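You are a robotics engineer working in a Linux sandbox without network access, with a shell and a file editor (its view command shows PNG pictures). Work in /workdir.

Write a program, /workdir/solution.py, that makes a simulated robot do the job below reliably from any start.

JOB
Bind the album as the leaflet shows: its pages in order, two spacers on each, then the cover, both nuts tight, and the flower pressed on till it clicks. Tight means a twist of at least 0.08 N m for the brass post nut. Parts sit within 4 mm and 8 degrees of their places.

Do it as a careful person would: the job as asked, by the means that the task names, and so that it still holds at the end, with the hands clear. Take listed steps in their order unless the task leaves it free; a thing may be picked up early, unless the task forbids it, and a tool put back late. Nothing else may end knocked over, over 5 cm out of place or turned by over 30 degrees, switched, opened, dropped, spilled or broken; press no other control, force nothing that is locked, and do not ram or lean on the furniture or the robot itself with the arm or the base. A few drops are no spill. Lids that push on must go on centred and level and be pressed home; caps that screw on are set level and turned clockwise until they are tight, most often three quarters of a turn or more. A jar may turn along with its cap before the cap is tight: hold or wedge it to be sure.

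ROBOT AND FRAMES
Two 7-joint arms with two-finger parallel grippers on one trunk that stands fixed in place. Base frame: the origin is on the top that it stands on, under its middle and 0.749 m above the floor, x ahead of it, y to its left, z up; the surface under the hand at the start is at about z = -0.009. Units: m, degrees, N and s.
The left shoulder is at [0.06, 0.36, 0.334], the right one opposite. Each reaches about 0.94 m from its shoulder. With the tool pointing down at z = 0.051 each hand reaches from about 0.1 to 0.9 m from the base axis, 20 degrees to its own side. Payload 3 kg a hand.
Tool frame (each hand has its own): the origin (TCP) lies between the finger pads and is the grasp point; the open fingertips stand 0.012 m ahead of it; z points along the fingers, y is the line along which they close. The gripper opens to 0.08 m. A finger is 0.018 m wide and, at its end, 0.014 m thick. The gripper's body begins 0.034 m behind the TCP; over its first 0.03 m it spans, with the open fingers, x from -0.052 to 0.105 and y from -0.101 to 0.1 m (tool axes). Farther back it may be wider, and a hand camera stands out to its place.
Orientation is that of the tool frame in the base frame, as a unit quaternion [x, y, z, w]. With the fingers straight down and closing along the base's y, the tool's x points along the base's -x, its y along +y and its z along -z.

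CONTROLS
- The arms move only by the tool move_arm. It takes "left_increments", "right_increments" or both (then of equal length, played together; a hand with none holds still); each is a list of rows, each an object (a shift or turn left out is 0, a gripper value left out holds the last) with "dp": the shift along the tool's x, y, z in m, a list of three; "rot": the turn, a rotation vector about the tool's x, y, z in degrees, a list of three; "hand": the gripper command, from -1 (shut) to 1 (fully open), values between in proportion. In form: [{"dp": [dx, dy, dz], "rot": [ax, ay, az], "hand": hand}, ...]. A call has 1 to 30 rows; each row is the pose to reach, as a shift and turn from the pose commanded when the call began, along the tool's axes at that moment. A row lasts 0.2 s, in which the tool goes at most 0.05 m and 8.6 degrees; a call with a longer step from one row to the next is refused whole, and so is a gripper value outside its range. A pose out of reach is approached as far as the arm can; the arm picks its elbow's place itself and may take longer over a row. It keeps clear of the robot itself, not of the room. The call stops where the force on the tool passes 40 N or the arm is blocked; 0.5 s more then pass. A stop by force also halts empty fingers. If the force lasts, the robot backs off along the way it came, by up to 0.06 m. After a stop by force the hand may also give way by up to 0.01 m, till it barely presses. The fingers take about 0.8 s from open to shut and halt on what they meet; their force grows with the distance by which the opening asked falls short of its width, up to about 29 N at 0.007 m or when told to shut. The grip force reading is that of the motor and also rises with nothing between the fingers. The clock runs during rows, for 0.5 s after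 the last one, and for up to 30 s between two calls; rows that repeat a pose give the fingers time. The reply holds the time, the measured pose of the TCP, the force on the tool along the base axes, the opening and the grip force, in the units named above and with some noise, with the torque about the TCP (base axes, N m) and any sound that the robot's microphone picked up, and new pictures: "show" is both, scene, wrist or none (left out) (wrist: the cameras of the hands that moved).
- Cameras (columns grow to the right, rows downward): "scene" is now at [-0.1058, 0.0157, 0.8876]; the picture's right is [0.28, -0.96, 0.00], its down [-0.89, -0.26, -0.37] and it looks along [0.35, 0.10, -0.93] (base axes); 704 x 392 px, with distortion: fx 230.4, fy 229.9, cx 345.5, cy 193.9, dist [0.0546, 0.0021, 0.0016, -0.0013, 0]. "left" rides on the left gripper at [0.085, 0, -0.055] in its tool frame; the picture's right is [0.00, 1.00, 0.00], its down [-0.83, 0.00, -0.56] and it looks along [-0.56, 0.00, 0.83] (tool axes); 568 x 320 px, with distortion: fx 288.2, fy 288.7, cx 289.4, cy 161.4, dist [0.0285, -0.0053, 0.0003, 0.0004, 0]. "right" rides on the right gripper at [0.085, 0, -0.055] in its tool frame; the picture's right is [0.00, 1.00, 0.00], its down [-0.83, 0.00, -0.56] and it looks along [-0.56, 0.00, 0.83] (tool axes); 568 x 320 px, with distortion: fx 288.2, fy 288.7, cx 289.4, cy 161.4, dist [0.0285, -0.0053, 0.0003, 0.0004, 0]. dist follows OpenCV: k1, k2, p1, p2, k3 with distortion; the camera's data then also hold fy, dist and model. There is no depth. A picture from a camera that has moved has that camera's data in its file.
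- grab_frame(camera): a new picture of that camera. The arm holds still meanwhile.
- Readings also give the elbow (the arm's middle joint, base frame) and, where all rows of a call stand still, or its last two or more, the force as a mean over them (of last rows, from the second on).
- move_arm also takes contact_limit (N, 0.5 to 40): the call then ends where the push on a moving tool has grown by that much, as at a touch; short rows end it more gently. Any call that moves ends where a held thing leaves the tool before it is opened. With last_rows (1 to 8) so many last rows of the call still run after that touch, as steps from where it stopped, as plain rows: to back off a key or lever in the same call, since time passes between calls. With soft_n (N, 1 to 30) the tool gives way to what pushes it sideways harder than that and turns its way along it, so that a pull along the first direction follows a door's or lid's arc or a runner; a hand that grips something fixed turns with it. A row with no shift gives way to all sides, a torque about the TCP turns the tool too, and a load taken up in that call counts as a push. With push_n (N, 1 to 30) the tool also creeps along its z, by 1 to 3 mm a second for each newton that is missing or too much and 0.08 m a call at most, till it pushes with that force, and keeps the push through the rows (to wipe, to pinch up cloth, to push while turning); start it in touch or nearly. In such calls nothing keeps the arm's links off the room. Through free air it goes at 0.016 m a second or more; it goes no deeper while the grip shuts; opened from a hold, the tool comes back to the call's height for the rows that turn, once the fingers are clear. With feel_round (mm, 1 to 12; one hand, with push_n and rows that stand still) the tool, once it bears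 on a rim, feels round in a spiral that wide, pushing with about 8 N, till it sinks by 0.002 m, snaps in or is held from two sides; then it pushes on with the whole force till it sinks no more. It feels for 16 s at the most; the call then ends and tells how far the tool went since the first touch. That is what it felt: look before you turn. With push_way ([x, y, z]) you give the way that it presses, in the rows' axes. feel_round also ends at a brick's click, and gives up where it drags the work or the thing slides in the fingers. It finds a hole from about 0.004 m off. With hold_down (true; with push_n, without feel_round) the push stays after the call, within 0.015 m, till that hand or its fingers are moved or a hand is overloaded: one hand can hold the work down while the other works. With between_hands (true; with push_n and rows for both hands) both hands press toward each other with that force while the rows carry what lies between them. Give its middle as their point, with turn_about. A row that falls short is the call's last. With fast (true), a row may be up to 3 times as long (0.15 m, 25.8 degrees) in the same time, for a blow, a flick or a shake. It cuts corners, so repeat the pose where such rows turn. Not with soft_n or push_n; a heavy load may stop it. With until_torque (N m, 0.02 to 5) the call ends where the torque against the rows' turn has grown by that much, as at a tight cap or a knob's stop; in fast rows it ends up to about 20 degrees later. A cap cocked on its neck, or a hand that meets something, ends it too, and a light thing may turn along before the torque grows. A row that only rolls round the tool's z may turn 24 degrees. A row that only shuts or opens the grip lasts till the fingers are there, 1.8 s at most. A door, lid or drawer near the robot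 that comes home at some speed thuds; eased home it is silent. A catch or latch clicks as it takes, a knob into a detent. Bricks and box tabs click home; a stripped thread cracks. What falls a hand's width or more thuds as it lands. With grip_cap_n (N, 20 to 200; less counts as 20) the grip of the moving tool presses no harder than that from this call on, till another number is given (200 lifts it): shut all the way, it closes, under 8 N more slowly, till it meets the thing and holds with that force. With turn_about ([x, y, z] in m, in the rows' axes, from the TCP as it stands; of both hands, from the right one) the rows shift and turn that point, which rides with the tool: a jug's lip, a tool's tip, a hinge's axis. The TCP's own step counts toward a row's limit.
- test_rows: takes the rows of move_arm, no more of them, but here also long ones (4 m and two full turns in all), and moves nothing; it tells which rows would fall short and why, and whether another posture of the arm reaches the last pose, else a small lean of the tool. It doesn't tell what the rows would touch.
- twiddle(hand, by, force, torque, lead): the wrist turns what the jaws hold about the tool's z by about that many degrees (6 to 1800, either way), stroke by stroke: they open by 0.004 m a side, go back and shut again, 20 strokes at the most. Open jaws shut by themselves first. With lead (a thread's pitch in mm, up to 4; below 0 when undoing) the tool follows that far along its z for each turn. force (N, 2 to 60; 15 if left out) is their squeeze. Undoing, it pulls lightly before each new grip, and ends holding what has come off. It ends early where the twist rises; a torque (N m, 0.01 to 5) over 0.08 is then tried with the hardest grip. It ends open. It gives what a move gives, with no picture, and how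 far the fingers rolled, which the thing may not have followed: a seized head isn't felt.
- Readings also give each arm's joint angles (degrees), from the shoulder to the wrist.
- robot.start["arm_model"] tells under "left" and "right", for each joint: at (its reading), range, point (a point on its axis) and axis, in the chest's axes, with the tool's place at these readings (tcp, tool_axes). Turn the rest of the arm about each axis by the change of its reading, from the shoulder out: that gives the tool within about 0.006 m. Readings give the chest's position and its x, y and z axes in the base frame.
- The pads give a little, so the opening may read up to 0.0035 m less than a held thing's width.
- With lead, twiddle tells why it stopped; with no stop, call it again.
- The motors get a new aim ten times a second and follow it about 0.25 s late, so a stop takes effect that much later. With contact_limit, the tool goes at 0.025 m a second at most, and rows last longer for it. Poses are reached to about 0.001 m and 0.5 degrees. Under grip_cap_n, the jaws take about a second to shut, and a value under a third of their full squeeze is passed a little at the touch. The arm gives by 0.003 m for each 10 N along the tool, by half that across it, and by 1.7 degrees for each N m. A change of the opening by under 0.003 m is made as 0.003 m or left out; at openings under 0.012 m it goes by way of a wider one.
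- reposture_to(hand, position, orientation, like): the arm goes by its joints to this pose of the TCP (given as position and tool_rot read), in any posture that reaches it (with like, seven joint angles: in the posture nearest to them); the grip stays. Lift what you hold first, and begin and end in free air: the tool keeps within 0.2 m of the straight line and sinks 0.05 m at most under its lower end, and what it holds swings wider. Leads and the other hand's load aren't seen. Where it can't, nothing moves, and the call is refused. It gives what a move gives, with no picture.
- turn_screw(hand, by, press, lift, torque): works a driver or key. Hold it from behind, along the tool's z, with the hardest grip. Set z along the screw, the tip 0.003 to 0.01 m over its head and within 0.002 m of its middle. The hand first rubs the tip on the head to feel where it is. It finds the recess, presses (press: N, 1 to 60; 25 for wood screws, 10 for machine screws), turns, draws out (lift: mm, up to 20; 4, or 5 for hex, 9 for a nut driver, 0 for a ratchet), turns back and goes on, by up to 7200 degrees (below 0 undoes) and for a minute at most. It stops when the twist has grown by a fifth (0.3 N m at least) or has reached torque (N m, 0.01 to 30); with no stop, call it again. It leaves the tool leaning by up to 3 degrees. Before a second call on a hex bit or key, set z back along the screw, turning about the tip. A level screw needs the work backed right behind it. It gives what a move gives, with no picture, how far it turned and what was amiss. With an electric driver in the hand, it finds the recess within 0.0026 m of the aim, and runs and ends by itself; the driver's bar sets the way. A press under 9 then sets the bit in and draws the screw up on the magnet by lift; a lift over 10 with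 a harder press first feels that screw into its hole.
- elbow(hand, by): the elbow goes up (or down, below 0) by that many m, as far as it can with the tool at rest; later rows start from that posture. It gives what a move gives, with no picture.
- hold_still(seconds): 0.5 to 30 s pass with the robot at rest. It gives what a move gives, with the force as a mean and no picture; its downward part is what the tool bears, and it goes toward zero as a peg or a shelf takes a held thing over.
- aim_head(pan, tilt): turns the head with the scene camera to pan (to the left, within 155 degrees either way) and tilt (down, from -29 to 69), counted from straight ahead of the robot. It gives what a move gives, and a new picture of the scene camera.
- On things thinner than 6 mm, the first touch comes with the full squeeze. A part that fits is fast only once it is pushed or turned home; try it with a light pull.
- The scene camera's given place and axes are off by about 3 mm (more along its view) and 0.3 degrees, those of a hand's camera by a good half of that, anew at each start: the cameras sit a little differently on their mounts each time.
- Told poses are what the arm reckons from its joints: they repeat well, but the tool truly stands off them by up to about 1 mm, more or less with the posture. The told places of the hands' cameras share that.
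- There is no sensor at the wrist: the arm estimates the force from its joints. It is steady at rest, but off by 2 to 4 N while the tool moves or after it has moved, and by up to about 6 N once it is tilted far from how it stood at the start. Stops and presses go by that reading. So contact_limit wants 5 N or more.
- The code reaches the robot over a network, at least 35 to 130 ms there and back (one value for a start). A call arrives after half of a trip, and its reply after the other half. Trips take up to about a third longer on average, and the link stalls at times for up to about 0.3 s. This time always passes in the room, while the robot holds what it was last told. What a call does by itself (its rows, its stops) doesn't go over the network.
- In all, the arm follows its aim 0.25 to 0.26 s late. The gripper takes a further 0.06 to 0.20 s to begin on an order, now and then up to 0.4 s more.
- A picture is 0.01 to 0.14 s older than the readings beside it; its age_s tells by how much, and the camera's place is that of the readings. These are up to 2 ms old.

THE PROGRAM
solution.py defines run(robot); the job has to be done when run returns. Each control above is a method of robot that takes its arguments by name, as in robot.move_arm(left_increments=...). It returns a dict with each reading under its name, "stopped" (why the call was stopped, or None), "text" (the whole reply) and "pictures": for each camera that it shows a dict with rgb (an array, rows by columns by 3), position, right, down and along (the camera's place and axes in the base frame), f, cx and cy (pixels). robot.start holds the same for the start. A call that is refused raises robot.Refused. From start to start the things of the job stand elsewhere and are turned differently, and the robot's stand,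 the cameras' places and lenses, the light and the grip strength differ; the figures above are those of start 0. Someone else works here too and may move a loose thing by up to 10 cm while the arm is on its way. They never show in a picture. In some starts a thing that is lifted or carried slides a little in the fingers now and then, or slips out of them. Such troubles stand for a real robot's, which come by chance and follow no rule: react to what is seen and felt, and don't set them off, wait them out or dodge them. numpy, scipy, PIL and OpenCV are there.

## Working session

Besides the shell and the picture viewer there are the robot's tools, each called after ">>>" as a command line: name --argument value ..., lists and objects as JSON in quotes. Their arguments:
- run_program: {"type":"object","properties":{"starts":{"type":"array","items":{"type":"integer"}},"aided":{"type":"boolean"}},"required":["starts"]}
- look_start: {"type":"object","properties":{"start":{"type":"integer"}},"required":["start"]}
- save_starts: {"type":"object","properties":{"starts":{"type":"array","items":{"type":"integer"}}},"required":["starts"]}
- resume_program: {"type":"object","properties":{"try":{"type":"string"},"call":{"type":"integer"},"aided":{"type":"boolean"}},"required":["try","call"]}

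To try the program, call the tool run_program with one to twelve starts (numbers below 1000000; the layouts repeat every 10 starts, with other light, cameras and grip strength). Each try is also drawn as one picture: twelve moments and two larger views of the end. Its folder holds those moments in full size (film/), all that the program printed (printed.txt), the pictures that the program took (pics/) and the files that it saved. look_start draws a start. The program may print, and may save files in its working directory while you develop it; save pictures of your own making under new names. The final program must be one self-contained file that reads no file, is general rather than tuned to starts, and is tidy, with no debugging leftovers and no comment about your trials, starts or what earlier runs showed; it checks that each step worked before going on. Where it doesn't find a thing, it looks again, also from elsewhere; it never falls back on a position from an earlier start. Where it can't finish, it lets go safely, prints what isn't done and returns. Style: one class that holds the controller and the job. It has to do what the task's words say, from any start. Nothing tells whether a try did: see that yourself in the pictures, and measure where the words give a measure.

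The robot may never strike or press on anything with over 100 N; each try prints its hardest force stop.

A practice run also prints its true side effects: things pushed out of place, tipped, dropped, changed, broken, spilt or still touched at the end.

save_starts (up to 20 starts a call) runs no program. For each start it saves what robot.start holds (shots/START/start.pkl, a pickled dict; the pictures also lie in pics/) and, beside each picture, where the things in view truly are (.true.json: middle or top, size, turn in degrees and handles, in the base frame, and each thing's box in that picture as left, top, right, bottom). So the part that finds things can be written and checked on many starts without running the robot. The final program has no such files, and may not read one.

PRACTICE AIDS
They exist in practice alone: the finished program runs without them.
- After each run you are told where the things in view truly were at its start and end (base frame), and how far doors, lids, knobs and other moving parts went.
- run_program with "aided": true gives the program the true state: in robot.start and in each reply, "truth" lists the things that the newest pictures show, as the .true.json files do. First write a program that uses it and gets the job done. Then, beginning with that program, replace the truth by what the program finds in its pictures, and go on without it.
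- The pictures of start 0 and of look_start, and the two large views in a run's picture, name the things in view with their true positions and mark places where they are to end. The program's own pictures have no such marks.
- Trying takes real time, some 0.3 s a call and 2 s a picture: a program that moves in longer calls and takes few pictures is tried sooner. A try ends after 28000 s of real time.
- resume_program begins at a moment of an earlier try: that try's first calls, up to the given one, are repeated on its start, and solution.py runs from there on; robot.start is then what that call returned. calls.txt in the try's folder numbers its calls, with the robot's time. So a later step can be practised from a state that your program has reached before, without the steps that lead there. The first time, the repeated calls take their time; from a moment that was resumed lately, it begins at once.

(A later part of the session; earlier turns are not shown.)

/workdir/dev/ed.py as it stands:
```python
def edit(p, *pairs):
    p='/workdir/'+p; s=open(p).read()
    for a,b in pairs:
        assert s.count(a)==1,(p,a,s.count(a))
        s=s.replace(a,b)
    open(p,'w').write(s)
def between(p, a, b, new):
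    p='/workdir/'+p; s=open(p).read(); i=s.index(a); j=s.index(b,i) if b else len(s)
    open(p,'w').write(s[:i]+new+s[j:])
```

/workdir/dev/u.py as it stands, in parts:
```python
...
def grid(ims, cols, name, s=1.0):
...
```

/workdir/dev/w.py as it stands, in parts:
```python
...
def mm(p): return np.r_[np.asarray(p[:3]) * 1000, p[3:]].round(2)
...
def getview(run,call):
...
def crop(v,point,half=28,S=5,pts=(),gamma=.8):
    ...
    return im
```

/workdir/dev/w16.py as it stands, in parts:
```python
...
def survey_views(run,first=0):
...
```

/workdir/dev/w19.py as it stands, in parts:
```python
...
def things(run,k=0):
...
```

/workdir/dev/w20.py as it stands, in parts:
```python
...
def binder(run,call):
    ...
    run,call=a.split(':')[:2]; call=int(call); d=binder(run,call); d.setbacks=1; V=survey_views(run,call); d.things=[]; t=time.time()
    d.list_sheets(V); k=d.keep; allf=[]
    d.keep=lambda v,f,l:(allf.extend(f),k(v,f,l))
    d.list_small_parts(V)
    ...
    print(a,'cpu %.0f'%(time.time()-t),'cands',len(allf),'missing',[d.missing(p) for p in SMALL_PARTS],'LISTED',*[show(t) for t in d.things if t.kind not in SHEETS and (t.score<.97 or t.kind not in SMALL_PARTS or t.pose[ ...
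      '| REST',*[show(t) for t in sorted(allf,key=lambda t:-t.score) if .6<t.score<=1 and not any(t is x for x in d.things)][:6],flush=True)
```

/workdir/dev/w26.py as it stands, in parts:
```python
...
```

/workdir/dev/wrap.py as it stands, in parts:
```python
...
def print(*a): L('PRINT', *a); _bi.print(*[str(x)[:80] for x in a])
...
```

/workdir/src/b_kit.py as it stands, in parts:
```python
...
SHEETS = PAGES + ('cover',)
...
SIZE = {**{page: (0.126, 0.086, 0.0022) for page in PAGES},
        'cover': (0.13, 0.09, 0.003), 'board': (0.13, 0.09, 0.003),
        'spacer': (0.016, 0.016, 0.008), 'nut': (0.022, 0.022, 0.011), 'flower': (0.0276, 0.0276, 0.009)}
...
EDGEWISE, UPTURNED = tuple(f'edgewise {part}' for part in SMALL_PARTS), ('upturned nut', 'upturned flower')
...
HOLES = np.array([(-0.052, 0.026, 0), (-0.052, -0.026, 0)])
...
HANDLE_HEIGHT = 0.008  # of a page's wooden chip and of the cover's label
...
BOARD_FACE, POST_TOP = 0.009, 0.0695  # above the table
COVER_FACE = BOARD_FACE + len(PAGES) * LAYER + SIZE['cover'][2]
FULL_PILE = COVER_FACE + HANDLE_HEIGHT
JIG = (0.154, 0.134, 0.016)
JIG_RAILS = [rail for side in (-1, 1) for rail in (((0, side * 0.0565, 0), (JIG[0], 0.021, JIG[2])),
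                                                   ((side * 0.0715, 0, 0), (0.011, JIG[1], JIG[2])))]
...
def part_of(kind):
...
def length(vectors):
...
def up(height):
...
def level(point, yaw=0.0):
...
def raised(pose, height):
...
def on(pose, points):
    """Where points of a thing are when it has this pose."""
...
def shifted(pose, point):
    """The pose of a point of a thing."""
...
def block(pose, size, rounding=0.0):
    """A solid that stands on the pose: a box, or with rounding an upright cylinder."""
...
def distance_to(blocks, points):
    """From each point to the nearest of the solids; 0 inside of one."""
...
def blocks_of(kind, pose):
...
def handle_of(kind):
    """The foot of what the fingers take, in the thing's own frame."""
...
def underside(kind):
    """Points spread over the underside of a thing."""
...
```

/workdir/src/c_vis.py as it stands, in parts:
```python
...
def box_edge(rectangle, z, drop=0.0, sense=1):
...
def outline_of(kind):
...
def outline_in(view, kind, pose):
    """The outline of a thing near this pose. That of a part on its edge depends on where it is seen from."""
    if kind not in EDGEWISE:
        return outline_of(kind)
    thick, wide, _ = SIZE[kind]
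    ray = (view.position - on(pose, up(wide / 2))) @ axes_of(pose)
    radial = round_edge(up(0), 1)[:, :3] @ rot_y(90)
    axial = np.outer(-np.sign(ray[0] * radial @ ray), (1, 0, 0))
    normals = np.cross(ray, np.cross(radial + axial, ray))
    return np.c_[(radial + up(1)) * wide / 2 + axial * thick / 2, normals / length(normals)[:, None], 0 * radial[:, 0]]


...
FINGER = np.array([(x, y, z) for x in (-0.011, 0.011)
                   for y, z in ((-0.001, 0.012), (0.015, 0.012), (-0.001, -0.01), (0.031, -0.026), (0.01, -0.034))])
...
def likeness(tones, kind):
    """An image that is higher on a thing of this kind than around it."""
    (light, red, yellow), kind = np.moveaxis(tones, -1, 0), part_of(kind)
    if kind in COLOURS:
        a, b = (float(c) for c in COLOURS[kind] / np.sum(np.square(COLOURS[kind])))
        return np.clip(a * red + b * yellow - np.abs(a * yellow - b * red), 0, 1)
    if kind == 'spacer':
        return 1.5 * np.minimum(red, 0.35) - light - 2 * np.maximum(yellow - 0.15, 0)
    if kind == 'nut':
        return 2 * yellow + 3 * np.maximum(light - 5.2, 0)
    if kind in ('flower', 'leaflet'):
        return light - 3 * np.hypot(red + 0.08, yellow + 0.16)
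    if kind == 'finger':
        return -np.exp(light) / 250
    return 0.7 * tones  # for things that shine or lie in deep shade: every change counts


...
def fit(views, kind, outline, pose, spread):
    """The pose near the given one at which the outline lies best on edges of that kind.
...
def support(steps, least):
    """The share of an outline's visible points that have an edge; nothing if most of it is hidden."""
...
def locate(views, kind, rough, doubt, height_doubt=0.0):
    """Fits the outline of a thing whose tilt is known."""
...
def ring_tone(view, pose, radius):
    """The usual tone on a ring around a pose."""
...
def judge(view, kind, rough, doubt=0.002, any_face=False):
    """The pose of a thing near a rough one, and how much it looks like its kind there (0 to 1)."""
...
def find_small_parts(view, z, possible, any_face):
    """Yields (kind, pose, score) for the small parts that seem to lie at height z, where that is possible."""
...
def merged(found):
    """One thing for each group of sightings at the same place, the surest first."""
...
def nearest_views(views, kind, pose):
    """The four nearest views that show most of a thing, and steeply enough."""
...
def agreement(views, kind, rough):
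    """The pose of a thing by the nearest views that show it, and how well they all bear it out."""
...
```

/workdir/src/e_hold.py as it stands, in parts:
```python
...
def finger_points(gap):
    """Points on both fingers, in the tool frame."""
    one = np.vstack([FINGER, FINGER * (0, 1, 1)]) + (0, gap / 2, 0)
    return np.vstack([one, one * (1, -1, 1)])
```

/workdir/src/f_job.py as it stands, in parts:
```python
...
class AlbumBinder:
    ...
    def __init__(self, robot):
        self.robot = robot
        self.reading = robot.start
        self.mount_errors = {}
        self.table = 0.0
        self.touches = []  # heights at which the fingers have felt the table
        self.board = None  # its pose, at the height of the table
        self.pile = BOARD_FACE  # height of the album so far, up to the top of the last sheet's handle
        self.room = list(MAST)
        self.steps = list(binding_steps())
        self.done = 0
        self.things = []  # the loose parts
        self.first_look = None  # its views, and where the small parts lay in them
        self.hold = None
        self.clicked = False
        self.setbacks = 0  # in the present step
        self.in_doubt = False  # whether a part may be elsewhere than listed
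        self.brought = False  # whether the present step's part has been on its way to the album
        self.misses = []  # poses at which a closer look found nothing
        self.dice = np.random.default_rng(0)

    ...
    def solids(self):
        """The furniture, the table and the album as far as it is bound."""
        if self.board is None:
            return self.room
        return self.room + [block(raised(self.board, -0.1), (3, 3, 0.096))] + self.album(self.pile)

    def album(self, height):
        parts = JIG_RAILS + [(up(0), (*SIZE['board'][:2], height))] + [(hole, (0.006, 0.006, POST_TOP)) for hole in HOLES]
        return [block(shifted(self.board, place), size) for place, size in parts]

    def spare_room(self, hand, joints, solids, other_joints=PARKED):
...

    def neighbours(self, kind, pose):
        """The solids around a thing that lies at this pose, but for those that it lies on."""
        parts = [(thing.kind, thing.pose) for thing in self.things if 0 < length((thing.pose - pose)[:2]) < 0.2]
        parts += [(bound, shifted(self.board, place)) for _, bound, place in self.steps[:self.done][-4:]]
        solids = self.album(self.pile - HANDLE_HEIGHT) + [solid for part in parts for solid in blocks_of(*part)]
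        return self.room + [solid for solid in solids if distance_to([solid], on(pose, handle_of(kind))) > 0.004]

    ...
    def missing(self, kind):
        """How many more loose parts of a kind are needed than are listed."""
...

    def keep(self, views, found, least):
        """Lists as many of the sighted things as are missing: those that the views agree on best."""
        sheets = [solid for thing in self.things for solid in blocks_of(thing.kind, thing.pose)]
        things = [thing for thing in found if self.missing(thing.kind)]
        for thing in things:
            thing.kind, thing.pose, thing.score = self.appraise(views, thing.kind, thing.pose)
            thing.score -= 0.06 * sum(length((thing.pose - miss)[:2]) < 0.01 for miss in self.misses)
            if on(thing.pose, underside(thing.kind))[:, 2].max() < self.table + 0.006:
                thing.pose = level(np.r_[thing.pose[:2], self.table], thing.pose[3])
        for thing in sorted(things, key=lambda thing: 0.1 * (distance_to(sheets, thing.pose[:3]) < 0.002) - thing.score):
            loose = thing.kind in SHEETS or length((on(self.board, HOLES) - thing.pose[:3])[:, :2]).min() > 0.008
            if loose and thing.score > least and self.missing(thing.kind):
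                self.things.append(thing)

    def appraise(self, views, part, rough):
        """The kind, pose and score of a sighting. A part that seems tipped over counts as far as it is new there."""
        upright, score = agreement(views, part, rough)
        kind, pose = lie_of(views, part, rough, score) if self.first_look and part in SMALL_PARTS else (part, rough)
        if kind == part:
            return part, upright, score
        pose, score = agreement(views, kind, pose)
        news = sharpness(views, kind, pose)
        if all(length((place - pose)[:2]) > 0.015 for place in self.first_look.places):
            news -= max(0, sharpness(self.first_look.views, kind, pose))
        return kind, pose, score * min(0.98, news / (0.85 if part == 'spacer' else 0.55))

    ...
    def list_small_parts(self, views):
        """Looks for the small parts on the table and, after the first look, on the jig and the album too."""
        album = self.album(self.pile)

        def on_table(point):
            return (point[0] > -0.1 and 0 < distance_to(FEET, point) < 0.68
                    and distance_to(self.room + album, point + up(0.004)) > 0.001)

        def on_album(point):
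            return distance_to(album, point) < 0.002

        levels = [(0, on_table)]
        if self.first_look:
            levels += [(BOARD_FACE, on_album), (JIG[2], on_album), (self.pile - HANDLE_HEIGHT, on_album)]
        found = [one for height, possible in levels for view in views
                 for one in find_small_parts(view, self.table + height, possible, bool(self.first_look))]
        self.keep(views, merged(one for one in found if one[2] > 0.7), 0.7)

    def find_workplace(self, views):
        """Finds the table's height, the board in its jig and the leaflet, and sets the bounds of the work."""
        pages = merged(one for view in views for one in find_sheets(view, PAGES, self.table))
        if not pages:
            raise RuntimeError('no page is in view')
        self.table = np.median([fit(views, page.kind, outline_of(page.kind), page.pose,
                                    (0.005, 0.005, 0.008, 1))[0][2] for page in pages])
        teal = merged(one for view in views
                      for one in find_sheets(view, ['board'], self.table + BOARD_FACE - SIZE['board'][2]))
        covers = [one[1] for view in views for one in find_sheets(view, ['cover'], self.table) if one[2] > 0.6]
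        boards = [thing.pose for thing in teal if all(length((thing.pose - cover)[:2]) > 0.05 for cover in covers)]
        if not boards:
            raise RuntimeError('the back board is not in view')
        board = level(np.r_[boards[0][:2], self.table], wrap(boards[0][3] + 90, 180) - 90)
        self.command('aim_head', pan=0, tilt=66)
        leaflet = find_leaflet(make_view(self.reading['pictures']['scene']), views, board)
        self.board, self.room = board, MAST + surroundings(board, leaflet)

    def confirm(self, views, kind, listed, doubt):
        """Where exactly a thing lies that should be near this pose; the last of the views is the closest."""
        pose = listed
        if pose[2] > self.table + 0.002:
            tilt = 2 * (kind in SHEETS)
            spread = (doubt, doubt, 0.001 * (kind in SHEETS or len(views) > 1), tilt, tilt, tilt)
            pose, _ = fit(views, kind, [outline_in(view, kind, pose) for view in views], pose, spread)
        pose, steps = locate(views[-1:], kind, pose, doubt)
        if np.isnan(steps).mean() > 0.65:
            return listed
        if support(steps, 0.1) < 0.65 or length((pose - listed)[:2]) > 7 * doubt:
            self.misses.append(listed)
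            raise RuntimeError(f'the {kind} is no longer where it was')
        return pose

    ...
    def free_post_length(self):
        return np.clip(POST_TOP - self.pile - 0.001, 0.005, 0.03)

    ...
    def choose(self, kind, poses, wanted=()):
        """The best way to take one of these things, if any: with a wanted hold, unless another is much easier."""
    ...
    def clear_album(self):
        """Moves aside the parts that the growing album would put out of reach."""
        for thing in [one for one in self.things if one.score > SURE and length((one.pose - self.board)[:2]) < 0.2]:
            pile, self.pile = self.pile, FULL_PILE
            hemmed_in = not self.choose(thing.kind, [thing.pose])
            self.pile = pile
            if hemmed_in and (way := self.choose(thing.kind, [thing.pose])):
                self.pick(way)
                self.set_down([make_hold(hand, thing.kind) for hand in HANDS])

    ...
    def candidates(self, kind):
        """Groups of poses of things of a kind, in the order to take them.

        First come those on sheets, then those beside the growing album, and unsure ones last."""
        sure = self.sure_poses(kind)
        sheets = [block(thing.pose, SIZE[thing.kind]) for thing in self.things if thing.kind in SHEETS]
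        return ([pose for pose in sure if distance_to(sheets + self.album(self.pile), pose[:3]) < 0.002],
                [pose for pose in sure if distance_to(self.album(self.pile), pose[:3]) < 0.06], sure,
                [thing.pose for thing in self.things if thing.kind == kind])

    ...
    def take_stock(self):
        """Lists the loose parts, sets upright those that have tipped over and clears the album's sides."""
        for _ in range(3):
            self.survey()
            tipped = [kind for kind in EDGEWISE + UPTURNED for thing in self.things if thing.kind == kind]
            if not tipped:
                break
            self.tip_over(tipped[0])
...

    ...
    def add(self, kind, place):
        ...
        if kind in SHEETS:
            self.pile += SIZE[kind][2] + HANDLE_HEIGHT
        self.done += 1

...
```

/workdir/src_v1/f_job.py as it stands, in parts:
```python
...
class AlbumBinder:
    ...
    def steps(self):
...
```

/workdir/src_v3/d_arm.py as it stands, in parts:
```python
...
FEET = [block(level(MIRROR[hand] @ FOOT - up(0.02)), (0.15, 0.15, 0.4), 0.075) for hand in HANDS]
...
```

```bash
cd /workdir; grep -E "^  #705 " runs/024_start51/log.txt | cut -c150-700; W=190 ./lg 024_51 446 460 | grep -v "thing\|rep \|grab_frame" | head -12;  W=190 ./lg 024_50 562 575 | grep -v "thing\|rep \|grab_frame"; W=190 ./lg 024_51 1190 1210 | grep -v "thing\|rep \|grab_frame"
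```

```text
 -0.1 gap 0.0258 q [ 68  34 -12 118  -2  55 -17] TEXT stopped in row 6 (left hand): the force on the tool changed by as much as was asked; the commanded pose now lies on the row's line, as far along as the tool got STOP stopped in row 6 (left hand): the force on the tool changed by as much as was asked; the commanded pose now lies on the row's line, as far along as the tool got
SURVEY cpu 102.5 table -0.007499999999999998 board [342.46 -65.01 -7.5 -94.31 0. 0. ] {left: array([-0.96, 0.2 , -0.86]), right: array([ 0.59, 1.08, -0.65])}
TIP_OVER edgewise flower [call 446 t 826.8 cpu 600]
PICK left edgewise flower turn 180 lean 28 [314.2 -51.64 3.86 -3.34 0. 0. ] cost 4.54 [call 446 t 826.8 cpu 601]
 #449 left {n: 1, hand: -0.1} t 863.7 [283.8 -49.5 107.3] F [1.0, 1.2, -0.9] T -0.02 gap 0.0365 q [ 57 11 5 144 -71 26 -56] 
 fit edgewise flower [315.62 -48.72 3.86 -3.34 0. 0. ] d [ 1.42 2.92 0. -0. 0. 0. ] sup 0.63/0.53 vis 1.00 med 0.70
 fit edgewise flower [321.92 -49.05 3.86 -2.66 0. 0. ] d [ 6.29 -0.32 0. 0.68 0. 0. ] sup 0.67/0.60 vis 1.00 med 0.47
 #451 left {n: 3, dp: [6.7, -2.6, 68.3]} t 865.1 [322.2 -49.5 50.9] F [0.0, 0.3, 0.4] T 0.03 gap 0.0363 q [ 56 23 1 137 -83 23 -47] 
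 fit edgewise flower [321.65 -47.54 -3.38 -2.66 0. 0. ] d [-0.27 1.51 -7.24 -0. 0. 0. ] sup 0.77/0.63 vis 1.00 med 0.73
 fit edgewise flower [321.57 -47.87 -3.38 -7.04 0. 0. ] d [-0.08 -0.33 -0. -4.38 0. 0. ] sup 0.80/0.77 vis 1.00 med 1.08
 #453 left {cl: 9, n: 9, dp: [-17.0, -1.6, 30.6], rot: [-2.0, 0.1, 3.8]} t 867.5 [321.1 -50.4 30.6] F [1.5, -2.9, 2.3] T 0.1 gap 0.0361 q [ 56 26 1 135 -90 22 -43] STOP stopped in row 8 the 
 #454 left {n: 4, dp: [14.2, -0.1, -26.5]} t 868.9 [321.6 -48. 59.8] F [0.7, 1.7, -1.3] T -0.1 gap 0.0365 q [ 55 21 1 138 -85 22 -49] 
 #455 left {n: 3, dp: [0.2, 2.5, -54.0]} t 870.2 [296.5 -48. 107.1] F [0.8, 0.9, -1.0] T 0.07 gap 0.0365 q [ 55 12 5 144 -74 24 -57] 
SURVEY cpu 71.4 table -0.003392304845413262 board [255.64 134.62 -3.39 -83.84 0. 0. ] {left: array([ 1.74, 0.82, -2.83]), right: array([-0.21, -1.02, -0.34])}
PICK left spacer turn 0 lean 46 [255.36 167.13 7.86 330. 0. 0. ] cost 2.60 [call 562 t 1064.9 cpu 610]
 #565 left {n: 1, hand: -0.4} t 1100.8 [309.3 136.7 111.3] F [-0.3, 1.0, -1.8] T 0.35 gap 0.0255 q [ 31 16 8 136 5 74 6] 
 fit spacer [256.52 166.4 7.86 330. 0. 0. ] d [ 1.16 -0.73 -0. 0. 0. 0. ] sup 0.93/0.43 vis 1.00 med 0.32
 fit spacer [256.52 166.39 7.86 330. 0. 0. ] d [ 0. -0.01 0. 0. 0. 0. ] sup 0.93/0.43 vis 1.00 med 0.32
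 #567 left {n: 4, dp: [-0.8, -0.4, 81.5]} t 1102.3 [258.5 165.2 54.5] F [-0.6, -0.2, -0.1] T 0.33 gap 0.0255 q [ 32 18 8 146 5 61 6] 
 fit spacer [255.9 165.97 8.07 330. 0. 0. ] d [-0.62 -0.42 0.21 0. 0. 0. ] sup 0.65/0.40 vis 1.00 med 0.31
 fit spacer [255.97 162.86 8.07 330. 0. 0. ] d [ 0.07 -3.11 -0. 0. 0. 0. ] sup 0.70/0.47 vis 1.00 med 0.32
 #569 left {cl: 9, n: 7, dp: [-20.4, -3.4, 17.9]} t 1104.5 [257.9 161.3 27.7] F [-1.4, -0.3, -0.4] T 0.4 gap 0.0255 q [ 32 24 8 144 5 58 6] 
 #570 left {cl: 7, n: 12, dp: [-8.1, 0.4, 7.9]} t 1106.8 [259.2 160.4 23. ] F [-0.3, -3.9, 0.3] T 0.23 gap 0.0252 q [ 32 25 8 144 5 58 6] STOP stopped in row 9 the force on the tool changed 
 #571 left {n: 1, dp: [1.9, 0.5, 0.4]} t 1107.6 [258.3 161.1 24.4] F [1.7, -2.2, -0.8] T 0.19 gap 0.0252 q [ 32 24 8 144 5 58 6] 
 #572 left {n: 1, hand: -1.0} t 1108.6 [257.1 163.8 23.8] F [-0.3, 1.3, -1.2] T 0.4 gap 0.0148 q [ 32 24 8 145 5 57 6] 
 #573 left {n: 3, dp: [21.5, -0.0, -21.0]} t 1109.8 [256.7 163.2 54. ] F [-1.0, 0.5, -2.4] T 0.25 gap 0.0148 q [ 31 18 9 146 6 61 6] 
 #574 left {n: 5, dp: [-0.3, 0.8, -82.6]} t 1111.4 [309.5 134. 111.7] F [-1.6, 1.4, -0.6] T 0.39 gap 0.0148 q [ 30 16 8 136 5 74 6] 
SET_DOWN [call 574 t 1111.4 cpu 611]
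 #1191 left {n: 2, dp: [0.4, -49.8, 0.1]} t 2324.4 [320.5 -11. 107.8] F [1.2, 1.2, -0.9] T -0.03 gap 0.0146 q [ 53 10 1 146 -1 24 -14] 
EXAMINE [call 1192 t 2324.4 cpu 2190]
 fit spacer [ 0.63 -0.06 -13.3 0. 0. 0. ] d [-0.04 0.25 0. 0. 0. 0. ] sup 1.00/1.00 vis 0.47 med 2.13
 examine -> True
 fit any [320.63 -11.04 61.31 -94.31 0. 0. ] d [ 0.19 0.17 -0.69 0. 0. 0. ] sup 1.00/0.97 vis 1.00 med 0.79
SET_ON [320.63 -11.04 62. -69.31 0. 0. ] [call 1192 t 2324.4 cpu 2190]
 #1193 left {n: 3, dp: [0.6, 0.1, 20.5]} t 2325.9 [320.7 -10.3 87.3] F [0.6, 0.4, 0.6] T -0.02 gap 0.0146 q [ 53 13 1 146 -1 21 -14] 
 #1194 left {n: 1, dp: [-0.0, -0.3, 5.0]} t 2326.9 [320.4 -10.5 82.3] F [-0.2, 0.8, 0.4] T 0.0 gap 0.0146 q [ 53 14 2 146 0 20 -14] 
 #1195 left {n: 1, dp: [0.0, 0.1, 4.0]} t 2327.7 [320.4 -10.6 78.7] F [-0.3, 0.3, 0.0] T -0.01 gap 0.0146 q [ 53 14 1 146 -1 20 -13] 
 #1196 left {cl: 7, n: 10, dp: [0.2, 0.1, 9.9]} t 2330.3 [320.4 -10. 68.7] F [-0.1, -0.7, -0.3] T 0.07 gap 0.0146 q [ 53 16 1 146 -2 18 -14] 
DEPTH_BELOW [320.63 -11.04 62. -69.31 0. 0. ] [call 1196 t 2330.3 cpu 2190]
EXAMINE [call 1197 t 2330.3 cpu 2190]
 fit spacer [ 0.73 0.25 -13.3 0. 0. 0. ] d [0.1 0.3 0. 0. 0. 0. ] sup 1.00/1.00 vis 0.50 med 1.89
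 examine -> True
 depth_below -> 0.006598494672613711
 #1198 left {cl: 14, n: 10, dp: [0.1, -0.0, 37.7]} t 2331.8 [320.5 -10.9 67.1] F [-0.6, 1.2, -0.7] T -0.02 gap 0.0146 q [ 53 16 2 146 -2 18 -13] STOP stopped in row 3 the force on the tool c
LET_GO [call 1198 t 2331.8 cpu 2190]
 #1199 left {n: 1, hand: -0.4} t 2332.8 [320.5 -9.9 67.3] F [-1.0, 1.5, -0.8] T 0.0 gap 0.0256 q [ 53 16 2 146 -2 18 -13] 
 #1200 left {n: 3, dp: [-0.0, 0.0, -40.2]} t 2334.2 [320.4 -9.9 107.7] F [0.2, 0.2, -0.1] T -0.04 gap 0.0256 q [ 52 9 2 147 -1 24 -14] 
FIND_SEATED left spacer turn 0 lean 0 [320.44 -11.21 3.7 -69.31 0. 0. ] cost 0.00 0 [call 1200 t 2334.2 cpu 2190]
 find_seated -> None
PRINT Trouble with the near spacer on the pink page: it is not in its place
ADD spacer [-52. -26. 11.2] [call 1201 t 2334.2 cpu 2190]
FIND_SEATED right spacer turn 0 lean 0 [320.44 -11.21 3.7 60.69 0. 0. ] cost 0.00 0 [call 1201 t 2334.2 cpu 2190]
 find_seated -> None
SURVEY begins
 #1209 left {n: 1, hand: 1.0} t 2351.8 [239.9 671.6 380.1] F [0.3, 0.5, -1.2] T 0.15 gap 0.0796 q [-58 -36 -2 145 -1 70 1] 
```

```bash
cd /workdir; grep -n "grab_frame" runs/024_start51/log.txt | awk '{n=substr($2,2)+0; if (n>=1170&&n<=1208 || n>1255&&n<1270) printf "%d ", n}'; C=3 S=0.85 ./pp 024_51 1176 1197 1201 1206 1264 2>&1 | tail -1
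```

```text
1172 1176 1179 1181 1186 1190 1192 1197 1201 1206 1259 1263 1268 ValueError: 1264 is not in list
```

```bash
cd /workdir; C=3 S=0.85 ./pp 024_51 1176 1197 1201 1206 1263 1268; W=190 ./lg 024_51 1260 1270 | grep -v "thing\|rep \|grab_frame"
```

```text
 #1260 right {cl: 14, n: 10, dp: [-0.1, -0.1, 38.1]} t 2445.9 [320.8 -13.5 31.1] F [0.3, -1.4, 1.2] T 0.2 gap 0.0146 q [ 54 21 -1 148 1 12 -9] 
LET_GO [call 1260 t 2445.9 cpu 2291]
 #1261 right {n: 1, hand: -0.4} t 2447.1 [320.8 -13.6 31. ] F [0.3, -1.4, 1.2] T 0.21 gap 0.0256 q [ 54 21 -1 148 1 12 -9] 
 #1262 right {n: 4, dp: [0.2, -0.1, -76.5]} t 2448.5 [320.2 -13.4 108.1] F [-1.1, 0.0, 1.2] T -0.08 gap 0.0256 q [ 54 7 -1 150 0 23 -8] 
FIND_SEATED right spacer turn 0 lean 0 [320.44 -11.21 3.65 60.69 0. 0. ] cost 0.00 0 [call 1262 t 2448.5 cpu 2291]
SURVEY begins
 #1266 left {n: 1, hand: 1.0} t 2454.4 [239.8 671.4 380.2] F [-0.3, 1.8, -0.9] T -0.03 gap 0.0796 q [-58 -36 -2 145 -1 70 1] 
```

View /workdir/v/a.png

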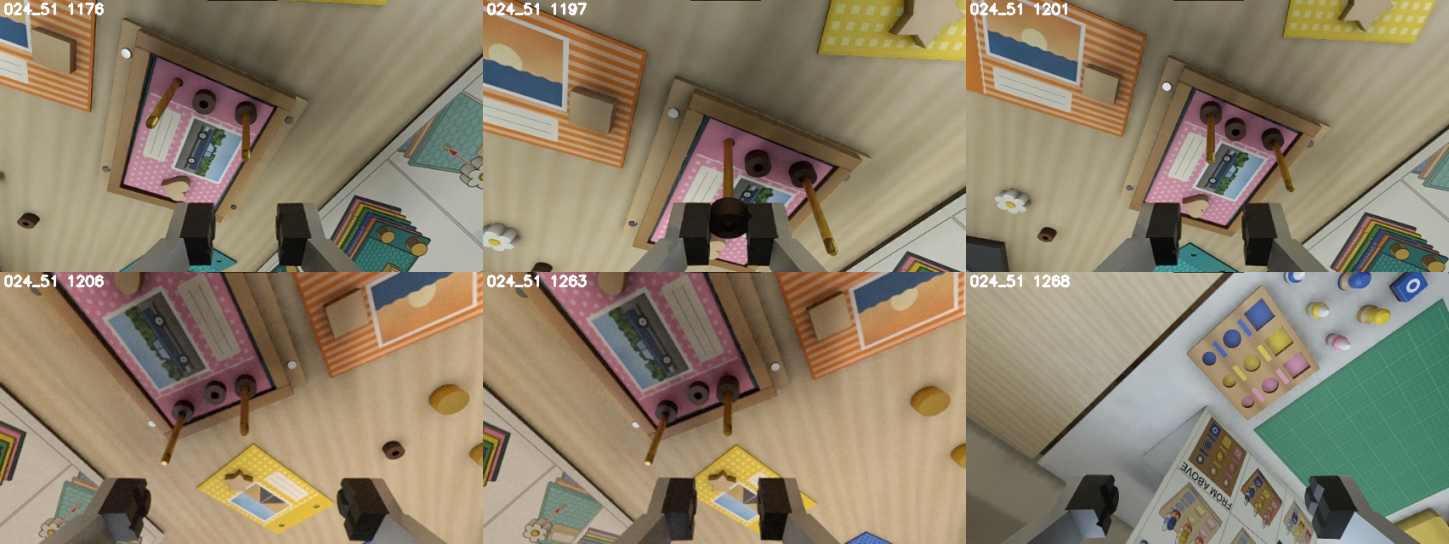

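```bash
cd /workdir/dev; cat > w27.py <<'E'
from w import *
for run,call,P in (('024_51',702,(351.6,-28,3.7)),('024_51',704,(351.6,-28,3.7)),('024_51',758,(351.2,-12.5,3.7)),('024_51',760,(351,-12.5,3.7)),('024_51',984,(340,-16.5,3.7)),('024_51',986,(340,-16.5,3.7)),('024_50',531,(256,166,7.8)),('024_50',566,(256,166,7.8)),('024_50',568,(256,166,7.8))):
    v=getview(run,call); P=level(np.array(P)/1000)
    p,s=fit([v],'any',outline_of('spacer'),P,(.002,.002)); q,t=fit([v],'spacer',outline_of('spacer'),P,(.002,.002))
    print(run,call,'any',mm(p)[:2],'%.2f'%support(s,.1),'sp',mm(q)[:2],'%.2f'%support(t,.1),'top',ring_tone(v,raised(p,.008),.0055),'around',ring_tone(v,raised(p,.004),.0125))
E
OMP_NUM_THREADS=1 python w27.py
```

```text
024_51 702 any [351.55 -28.3 ] 1.00 sp [351.48 -28.08] 0.97 top [ 3.899  0.055 -0.132] around [ 4.53   0.22  -0.364]
024_51 704 any [351.84 -28.11] 0.97 sp [351.74 -28.12] 1.00 top [ 2.997  0.126 -0.067] around [ 3.806  0.333 -0.351]
024_51 758 any [351.19 -13.25] 1.00 sp [351.2  -13.27] 1.00 top [ 4.364  0.192 -0.078] around [ 5.016  0.376 -0.319]
024_51 760 any [351.23 -14.44] 1.00 sp [355.79 -12.4 ] 0.43 top [ 4.356  0.103 -0.109] around [ 4.646  0.408 -0.324]
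024_51 984 any [340.24 -16.12] 1.00 sp [340.19 -16.25] 1.00 top [ 4.056  0.18  -0.092] around [ 4.563  0.441 -0.329]
024_51 986 any [339.83 -16.44] 1.00 sp [338.12 -21.52] 0.53 top [ 3.853  0.132 -0.101] around [ 4.302  0.498 -0.321]
024_50 531 any [257.01 167.22] 0.87 sp [258.48 163.55] 0.63 top [ 4.484  0.062 -0.136] around [ 5.006  0.061 -0.262]
024_50 566 any [256.3  166.16] 0.97 sp [256.41 166.3 ] 0.93 top [ 4.252  0.056 -0.133] around [ 4.739  0.098 -0.275]
024_50 568 any [255.65 167.42] 1.00 sp [256.26 162.29] 0.73 top [ 4.003  0.096 -0.124] around [ 4.658  0.106 -0.268]
```

```bash
cd /workdir; python - <<'E'
import sys; sys.path.insert(0,'dev')
from ed import *
edit('src/c_vis.py',("- light - 2 * np.maximum(yellow - 0.15, 0)","- light - np.maximum(np.maximum(2 * yellow - 0.3, -4 * yellow - 0.75), 0)"))
E
cd dev; OMP_NUM_THREADS=1 python w27.py | cut -c1-80; cat > w28.py <<'E'
from w16 import *
from w19 import things
Y=[]
for r in sorted(glob.glob('/workdir/runs/022*')+glob.glob('/workdir/runs/015*')):
    run=r.split('/')[-1].replace('start',''); V=survey_views(run,0); y=[]
    for k,p in things(run):
        if k=='spacer':
            for v in nearest_views(V,k,p): y.append(ring_tone(v,raised(p,.008),.0053)[2])
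    Y+=y
print(np.percentile(Y,[0,1,5,25,50,75,95,100]))
E
OMP_NUM_THREADS=1 python w28.py
```

```text
024_51 702 any [351.55 -28.3 ] 1.00 sp [351.51 -28.26] 1.00 top [ 3.899  0.055 -
024_51 704 any [351.84 -28.11] 0.97 sp [351.89 -27.98] 1.00 top [ 2.997  0.126 -
024_51 758 any [351.19 -13.25] 1.00 sp [351.31 -13.45] 1.00 top [ 4.364  0.192 -
024_51 760 any [351.23 -14.44] 1.00 sp [351.09 -14.18] 0.93 top [ 4.356  0.103 -
024_51 984 any [340.24 -16.12] 1.00 sp [340.17 -16.35] 1.00 top [ 4.056  0.18  -
024_51 986 any [339.83 -16.44] 1.00 sp [339.83 -16.48] 1.00 top [ 3.853  0.132 -
024_50 531 any [257.01 167.22] 0.87 sp [257.05 167.89] 0.87 top [ 4.484  0.062 -
024_50 566 any [256.3  166.16] 0.97 sp [256.41 166.24] 1.00 top [ 4.252  0.056 -
024_50 568 any [255.65 167.42] 1.00 sp [251.23 159.74] 0.68 top [ 4.003  0.096 -
[-0.195 -0.17  -0.119 -0.062 -0.02   0.023  0.1    0.177]
```

```bash
cd /workdir; python - <<'E'
import sys; sys.path.insert(0,'dev')
from ed import *
edit('src/c_vis.py',("- light - np.maximum(np.maximum(2 * yellow - 0.3, -4 * yellow - 0.75), 0)","- light - 3 * np.maximum(np.abs(yellow) - 0.15, 0)"),
("""    thick, wide, _ = SIZE[kind]
    ray =""","""    thick, wide, _ = SIZE[kind]
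    if part_of(kind) == 'flower':  # only its upper rim is lit
        rim = box_edge((-thick / 2, thick / 2, -0.45 * wide, 0.45 * wide), 0)
        rim[:, 2] = 0.85 * wide - 1.4 * rim[:, 1] ** 2 / wide
        return rim
    ray ="""))
E
cd dev; OMP_NUM_THREADS=1 python w27.py | cut -c1-70 | tail -3; OMP_NUM_THREADS=1 python w26.py
```

```text
024_50 531 any [257.01 167.22] 0.87 sp [257.06 167.94] 0.87 top [ 4.48
024_50 566 any [256.3  166.16] 0.97 sp [256.4  166.23] 1.00 top [ 4.25
024_50 568 any [255.65 167.42] 1.00 sp [253.57 163.16] 0.63 top [ 4.00
024_50 3 ['0.75@27', '0.75@27', '0.75@28', '0.75@27', '0.34@113', '0.75@208'] [ 148.05 -161.99    0.21  207.52    0.      0.  ] flat 0.30 agree 1.0 [0.65, 0.71, 0.69]
024_58 2 ['0.86@55', '0.86@55', '0.86@55', '0.86@55', '0.65@73', '0.72@64'] [ 395.63 -599.75   -8.28   54.98    0.      0.  ] flat 0.24 agree 1.0 [0.0, 0.42]
024_53 4 ['0.36@4', '0.36@4', '0.33@55', '0.34@109', '0.34@109', '0.36@184'] [136.93 -23.49 -14.99 184.22   0.     0.  ] flat 0.56 agree 0.584860548377037 [0.96, 1.0, 1.0, 0.9]
024_51 3 ['0.28@31', '0.70@91', '0.70@91', '0.70@91', '0.70@91', '0.70@91'] [ 175.48 -169.1    -6.98   90.92    0.      0.  ] flat 0.16 agree 0.9993250310071744 [0.71, 0.65, 0.52]
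024_51 3 ['0.30@40', '0.69@90', '0.69@91', '0.69@91', '0.69@91', '0.69@91'] [ 175.41 -168.9    -7.29   90.42    0.      0.  ] flat 0.17 agree 0.9755411782922844 [0.69, 0.62, 0.54]
```

```bash
cd /workdir; cp -r src src_v4; python - <<'E'
import sys; sys.path.insert(0,'dev')
from ed import *
edit('src/b_kit.py',("FULL_PILE = COVER_FACE + HANDLE_HEIGHT\n",""))
edit('src/e_hold.py',("""    one = np.vstack([FINGER, FINGER * (0, 1, 1)]) + (0, gap / 2, 0)
""","""    one = FINGER[np.array(np.triu_indices(len(FINGER)))].mean(0) + (0, gap / 2, 0)
"""),('"""Points on both fingers, in the tool frame."""','"""The corners of both fingers and the points halfway between them, in the tool frame."""'))
edit('src/f_job.py',
("  # height of the album so far, up to the top of the last sheet's handle","  # height of the album's topmost face"),
("+ self.album(self.pile)\n\n    def album(self, height):\n        parts = JIG_RAILS + [(up(0), (*SIZE['board'][:2], height))] + [(hole, (0.006, 0.006, POST_TOP)) for hole in HOLES]\n        return [block(shifted(self.board, place), size) for place, size in parts]\n",
"""+ self.album(HANDLE_HEIGHT)

    def album(self, headroom=0.0):
        \"\"\"The solids of the jig, the posts and the pile of sheets.\"\"\"
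        parts = JIG_RAILS + [(hole, (0.008, 0.008, POST_TOP)) for hole in HOLES]
        parts.append((up(0), (*SIZE['board'][:2], self.pile + headroom)))
        return [block(shifted(self.board, place), size) for place, size in parts]

    def ground(self, point):
        \"\"\"The height of what is under a point: the album, the jig or the table.\"\"\"
        heights = self.table + np.array([JIG[2], self.pile])
        solid = distance_to(self.album(), [(*point[:2], height) for height in heights]) < 0.001
        return max(heights[solid], default=self.table)
"""),
("solids = self.album(self.pile - HANDLE_HEIGHT) + [","solids = self.album() + ["),
("POST_TOP - self.pile - 0.001","POST_TOP - self.pile - HANDLE_HEIGHT - 0.001"),
("self.pile, FULL_PILE","self.pile, COVER_FACE"),
("distance_to(sheets + self.album(self.pile), pose[:3])","distance_to(sheets + self.album(), pose[:3])"),
("distance_to(self.album(self.pile), pose[:3]) < 0.06","distance_to(self.album(), pose[:3]) < 0.06"),
("self.pile += SIZE[kind][2] + HANDLE_HEIGHT","self.pile = place[2] + SIZE[kind][2]"),
("""            tipped = [kind for kind in EDGEWISE + UPTURNED for thing in self.things if thing.kind == kind]
""","""            tipped = [kind for kind in EDGEWISE + UPTURNED if self.choose(kind, self.candidates(kind)[-1])]
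"""))
between('src/f_job.py',"    def keep(self","    def appraise",'''    def keep(self, views, found, least):
        """Lists as many of the sighted things as are missing: those that the views agree on best."""
        sheets = [solid for thing in self.things for solid in blocks_of(thing.kind, thing.pose)]
        things = []
        for sighting in found:
            if self.missing(sighting.kind) > sum(thing.kind == sighting.kind and thing.score > 0.99 for thing in things):
                kind, pose, score = self.appraise(views, sighting.kind, sighting.pose)
                score -= 0.06 * sum(length((pose - miss)[:2]) < 0.01 for miss in self.misses)
                if kind not in SHEETS or on(pose, underside(kind))[:, 2].max() < self.table + 0.006:
                    pose = level(np.r_[pose[:2], self.ground(pose)], pose[3])
                things.append(SimpleNamespace(kind=kind, pose=pose, score=score))
        for thing in sorted(things, key=lambda thing: 0.1 * (distance_to(sheets, thing.pose[:3]) < 0.002) - thing.score):
            if thing.score > least and self.missing(thing.kind) and (thing.kind in SHEETS or self.is_vacant(thing.pose)):
                self.things.append(thing)

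    def is_vacant(self, pose):
        """Whether a small part can lie here, where no post, no handle and no other part is known to be."""
        parts = [(thing.kind, thing.pose) for thing in self.things] + self.bound_parts()
        taken = np.vstack([on(self.board, HOLES)] + [on(place, handle_of(kind)) for kind, place in parts])
        return length((taken - pose[:3])[:, :2]).min() > 0.009

''')
edit('src/f_job.py',
("""        parts += [(bound, shifted(self.board, place)) for _, bound, place in self.steps[:self.done][-4:]]
        solids = self.album() + [solid for part in parts for solid in blocks_of(*part)]""","""        solids = self.album() + [solid for part in parts + self.bound_parts() for solid in blocks_of(*part)]"""),
("""    def neighbours(self""","""    def bound_parts(self):
        \"\"\"The kinds and poses of the parts that were put on the album last.\"\"\"
        return [(kind, shifted(self.board, place)) for _, kind, place in self.steps[:self.done][-3:]]

    def neighbours(self"""))
between('src/f_job.py',"        album = self.album(self.pile)\n","    def find_workplace",'''        def possible(point):
            return (point[0] > -0.1 and 0 < distance_to(FEET, point) < 0.68 and point[2] == self.ground(point)
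                    and distance_to(self.room, point + up(0.004)) > 0.001)

        later = self.first_look is not None
        found = [one for height in ((0, JIG[2], self.pile) if later else (0,)) for view in views
                 for one in find_small_parts(view, self.table + height, possible, later)]
        self.keep(views, merged(one for one in found if one[2] > 0.7 or later and one[0] == 'flower'), 0.7)

''')
between('src/f_job.py',"        if pose[2] > self.table + 0.002:\n            tilt","        pose, steps = locate(views[-1:]",'''        if kind in SHEETS and pose[2] > self.table + 0.002:
            pose, _ = fit(views, kind, outline_of(kind), pose, (doubt, doubt, 0.001, 2, 2, 2))
''')
E
cat dev/u.py | grep -A8 "def state"; cat dev/w19.py | head -12; ls runs/024_start5[0138]/*.pkl
```

```text
def state(run, call=10**9):
    fs=glob.glob(f'/workdir/runs/{run.replace("_","_start")}/state_*.pkl'); n=lambda f:int(f.split('_')[-1][:-4])
    return pickle.load(open(max([f for f in fs if n(f)<=call] or [min(fs,key=n)],key=n),'rb'))
from w16 import *
def things(run,k=0):
    log=open(f'/workdir/runs/{run.replace("_","_start")}/log.txt').read().split('SURVEY cpu')[k+1]
    return [(kind,np.array(p.split(),float)/(1000,1000,1000,1,1,1)) for kind,p in re.findall(r'    thing ([a-z ]+) \[(.*?)\]',log)]
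def edgewise(part,pose,view):
    wide,_,thick=SIZE[part]; ray=(view.position-pose[:3]-up(wide/2))@axes_of(pose); ray/=length(ray)
    radial=round_edge(up(0),1)[:,:3]@rot_y(90); axial=np.outer(-np.sign(ray[0]*(radial@ray)),(1,0,0))
    n=np.cross(ray,np.cross(radial+axial,ray))
    return np.c_[radial*wide/2+axial*thick/2+up(wide/2),n/length(n)[:,None],np.zeros(len(n))]
def strength(vs,part,outs,pose,px=1.0):
    out=[]
    for v,o in zip(vs,outs):
runs/024_start50/state_37.pkl
runs/024_start50/state_527.pkl
runs/024_start50/state_531.pkl
runs/024_start50/state_611.pkl
runs/024_start51/state_1150.pkl
runs/024_start51/state_1176.pkl
runs/024_start51/state_1201.pkl
runs/024_start51/state_75.pkl
runs/024_start53/state_37.pkl
runs/024_start53/state_911.pkl
runs/024_start53/state_937.pkl
runs/024_start58/state_37.pkl
runs/024_start58/state_724.pkl
runs/024_start58/state_757.pkl
```

```bash
cd /workdir/dev; python - <<'E'
from ed import *
edit('dev/w20.py',("    from w19 import things\n","""    if run.startswith('024') and call>200: d.done=max(d.done,1)
    d.pile=max([BOARD_FACE]+[p[2]+SIZE[k][2] for _,k,p in d.steps[:d.done] if k in SHEETS])
    from w19 import things
"""))
E
export OMP_NUM_THREADS=1; (python w20.py 024_50:281 024_50:470 024_58:220 024_58:263 024_58:344 024_53:277 024_53:327 > /tmp/a.txt 2>&1 &  python w20.py 024_51:260 024_51:720 024_51:800 024_51:1020 024_51:1086 024_58:381 024_53:680 > /tmp/b.txt 2>&1; wait); cat /tmp/a.txt /tmp/b.txt
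```

```text
024_50:281 cpu 72 cands 98 missing [0, 0, 0] LISTED spacer(255,166,11)1.00 upturned nut(211,-95,0)0.98 edgewise flower(148,-162,0)0.98 edgewise nut(176,-160,0)0.96 | REST spacer(482,450,0)1.00 spacer(-9,-418,0)1.00 spacer(398,-452,0)0.97 spacer(-13,268,0)0.92 flower(357,-478,0)0.92 spacer(39,-267,0)0.90
024_50:470 cpu 62 cands 91 missing [0, 0, 0] LISTED spacer(255,166,11)1.00 edgewise flower(148,-162,0)0.98 | REST spacer(482,449,0)1.00 spacer(-17,268,0)1.00 spacer(-11,-416,0)1.00 flower(491,791,0)1.00 spacer(398,-452,0)0.93 nut(21,154,0)0.88
024_58:220 cpu 71 cands 117 missing [0, 0, 0] LISTED spacer(347,-120,11)1.00 edgewise nut(555,-503,0)0.98 edgewise flower(396,-600,0)0.98 upturned nut(322,-616,0)0.98 | REST spacer(602,97,0)1.00 spacer(555,-493,0)1.00 nut(446,-711,0)1.00 flower(407,-470,0)1.00 flower(401,-775,0)0.94 spacer(306,-221,11)0.93
024_58:263 cpu 66 cands 114 missing [0, 0, 0] LISTED spacer(347,-120,11)1.00 edgewise flower(395,-599,0)0.98 nut(23,-189,0)0.73 | REST spacer(601,97,0)1.00 flower(289,-779,0)1.00 spacer(668,476,0)0.93 spacer(-8,-256,0)0.93 nut(446,-711,0)0.93 spacer(546,46,0)0.92
024_58:344 cpu 63 cands 108 missing [0, 0, 0] LISTED edgewise flower(395,-599,0)0.98 nut(22,-189,0)0.74 | REST spacer(619,56,0)1.00 flower(393,-618,0)0.99 flower(541,-380,0)0.99 spacer(501,467,0)0.97 flower(58,-176,0)0.96 nut(-85,103,0)0.94
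024_53:277 cpu 93 cands 109 missing [0, 0, 0] LISTED spacer(350,280,11)0.99 upturned nut(320,-51,0)0.98 edgewise nut(199,-156,0)0.98 upturned flower(142,-24,0)0.89 | REST spacer(602,448,0)1.00 nut(221,479,0)1.00 spacer(501,234,0)1.00 flower(324,-380,0)1.00 flower(166,423,0)0.98 flower(194,291,0)0.96
024_53:327 cpu 71 cands 103 missing [0, 0, 0] LISTED spacer(350,280,11)1.00 upturned nut(320,-51,0)0.98 upturned nut(217,-157,0)0.98 upturned flower(143,-24,0)0.83 | REST spacer(603,448,0)1.00 spacer(624,5,0)1.00 nut(221,479,0)1.00 flower(350,207,11)1.00 spacer(534,448,0)0.93 flower(-29,405,0)0.93
024_51:260 cpu 82 cands 124 missing [0, 0, 0] LISTED spacer(352,-33,11)1.00 edgewise nut(180,82,0)0.98 upturned nut(166,-115,0)0.98 edgewise flower(175,-169,0)0.98 | REST spacer(-14,-413,-0)1.00 flower(338,132,-0)1.00 flower(58,-440,-0)0.97 flower(286,29,-0)0.96 spacer(476,542,-0)0.93 spacer(377,111,-0)0.93
024_51:720 cpu 81 cands 103 missing [0, 0, 0] LISTED spacer(351,-13,11)0.90 edgewise flower(174,-169,0)0.89 | REST spacer(565,120,-0)1.00 nut(-71,34,-0)1.00 spacer(730,166,-0)1.00 spacer(599,160,-0)1.00 spacer(-70,-29,-0)1.00 spacer(157,-402,-0)1.00
024_51:800 cpu 72 cands 118 missing [0, 0, 0] LISTED spacer(355,-17,11)1.00 edgewise flower(175,-169,0)0.96 | REST spacer(385,-682,-0)1.00 spacer(570,535,-0)0.93 spacer(377,111,-0)0.90 spacer(140,564,-0)0.90 spacer(600,190,-0)0.90 nut(213,-3,-0)0.90
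024_51:1020 cpu 96 cands 122 missing [0, 0, 0] LISTED spacer(344,-17,11)0.96 edgewise flower(176,-169,0)0.94 | REST nut(330,-631,-0)1.00 spacer(171,-174,-0)1.00 spacer(385,-133,11)0.97 flower(318,-46,11)0.97 spacer(-48,96,-0)0.94 spacer(478,543,-0)0.93
024_51:1086 cpu 65 cands 120 missing [0, 0, 0] LISTED spacer(343,-18,11)1.00 edgewise flower(175,-169,0)0.98 | REST spacer(621,152,-0)1.00 spacer(703,528,-0)0.97 spacer(112,-304,-0)0.97 spacer(171,-172,-0)0.97 spacer(723,526,-0)0.93 spacer(465,543,-0)0.93
024_58:381 cpu 62 cands 112 missing [0, 0, 0] LISTED edgewise flower(395,-599,0)0.98 upturned nut(323,-616,0)0.97 | REST spacer(597,105,0)1.00 spacer(619,56,0)1.00 flower(543,-383,0)0.97 spacer(106,-258,0)0.95 spacer(-10,-409,0)0.94 spacer(302,-220,11)0.93
024_53:680 cpu 61 cands 82 missing [0, 0, 0] LISTED spacer(350,280,11)0.98 upturned flower(143,-24,0)0.97 spacer(151,253,0)0.97 | REST spacer(612,472,0)1.00 flower(166,422,0)1.00 flower(195,280,0)0.96 spacer(156,382,0)0.95 spacer(532,448,0)0.91 spacer(56,-1,0)0.90
```

```bash
cd /workdir/dev; python - <<'E'
from ed import *
edit('dev/w20.py',("k=d.keep; allf=[]\n    d.keep=lambda v,f,l:(allf.extend(f),k(v,f,l))","k=d.appraise; allf=[]\n    def ap(*a):\n        r=k(*a); allf.append(SimpleNamespace(kind=r[0],pose=r[1],score=r[2])); return r\n    d.appraise=ap"),
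("not any(t is x for x in d.things)][:6]","not any(length((t.pose-x.pose)[:2])==0 for x in d.things)][:4]"))
E
cat > w29.py <<'E'
from w20 import *
ims=[]
for call in (220,263,344):
    d=binder('024_58',call); V=survey_views('024_58',call); P=level((.3223,-.616,d.table)); vs=nearest_views(V,'nut',P)
    k,p,s=d.appraise(V,'nut',P); print(call,len(vs),[round(judge(v,'nut',P,any_face=True)[1],2) for v in vs],k,mm(p),s,agreement(V,'nut',P)[1],[ring_tone(v,raised(judge(v,'nut',P)[0],.011),.001)-ring_tone(v,raised(judge(v,'nut',P)[0],.011),.007) for v in vs])
    ims+=[crop(v,P[:3],20,4) for v in vs]
grid(ims,len(ims),'a')
E
OMP_NUM_THREADS=1 python w29.py
```

```text
220 3 [1.0, 1.0, 1.0] upturned nut [ 322.26 -615.82   -7.5     0.      0.      0.  ] 0.9750150842312724 0.3282831267764171 [array([-0.205,  0.034,  0.102], dtype=float32), array([-0.103,  0.037,  0.067], dtype=float32), array([-0.464,  0.12 ,  0.231], dtype=float32)]
263 3 [1.0, 1.0, 1.0] nut [ 322.05 -615.79   -7.31    0.      0.      0.  ] 0.6553885142008463 0.6553885142008463 [array([-0.173,  0.027,  0.079], dtype=float32), array([-0.132,  0.047,  0.078], dtype=float32), array([-0.617,  0.141,  0.286], dtype=float32)]
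344 3 [1.0, 1.0, 1.0] nut [ 322.16 -616.11   -7.86    0.      0.      0.  ] 0.6662784079477811 0.6662784079477811 [array([-0.045,  0.003,  0.03 ], dtype=float32), array([-0.194,  0.076,  0.104], dtype=float32), array([-0.397,  0.095,  0.187], dtype=float32)]
```

```bash
cd /workdir/dev; cat > w28.py <<'E'
from w16 import *
from w19 import things
Y=[];F=[]
for r in sorted(glob.glob('/workdir/runs/022*')+glob.glob('/workdir/runs/015*')):
    run=r.split('/')[-1].replace('start',''); V=survey_views(run,0)
    for k,p in things(run):
        if k in('nut','flower'):
            y=[]
            for v in nearest_views(V,k,p):
                q=raised(judge(v,k,p,.0007)[0],SIZE[k][2]); y.append(ring_tone(v,q,.001)-ring_tone(v,q,.33*SIZE[k][1]))
            (Y if k=='nut' else F).extend(y)
            s=agreement(V,k,p)[1]
            if s<.95: print(run,k,len(y),round(s,2))
print(len(Y),np.percentile(Y,[0,1,5,50,95,99,100],axis=0).T)
print(np.percentile(F,[0,1,5,50,95,99,100],axis=0).T)
E
OMP_NUM_THREADS=1 python w28.py
```

```text
015_46 nut 4 0.74
022_52 flower 4 0.66
022_66 nut 2 0.8
159 [[-0.062 -0.051 -0.023 -0.005  0.011  0.024  0.089]
 [-0.025 -0.02  -0.011  0.008  0.033  0.042  0.062]
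 [-0.033 -0.024 -0.002  0.029  0.063  0.095  0.123]]
[[-0.536 -0.514 -0.336 -0.235 -0.169 -0.152 -0.131]
 [-0.266 -0.235  0.06   0.13   0.169  0.192  0.199]
 [ 0.229  0.252  0.297  0.444  0.575  0.639  0.666]]
```

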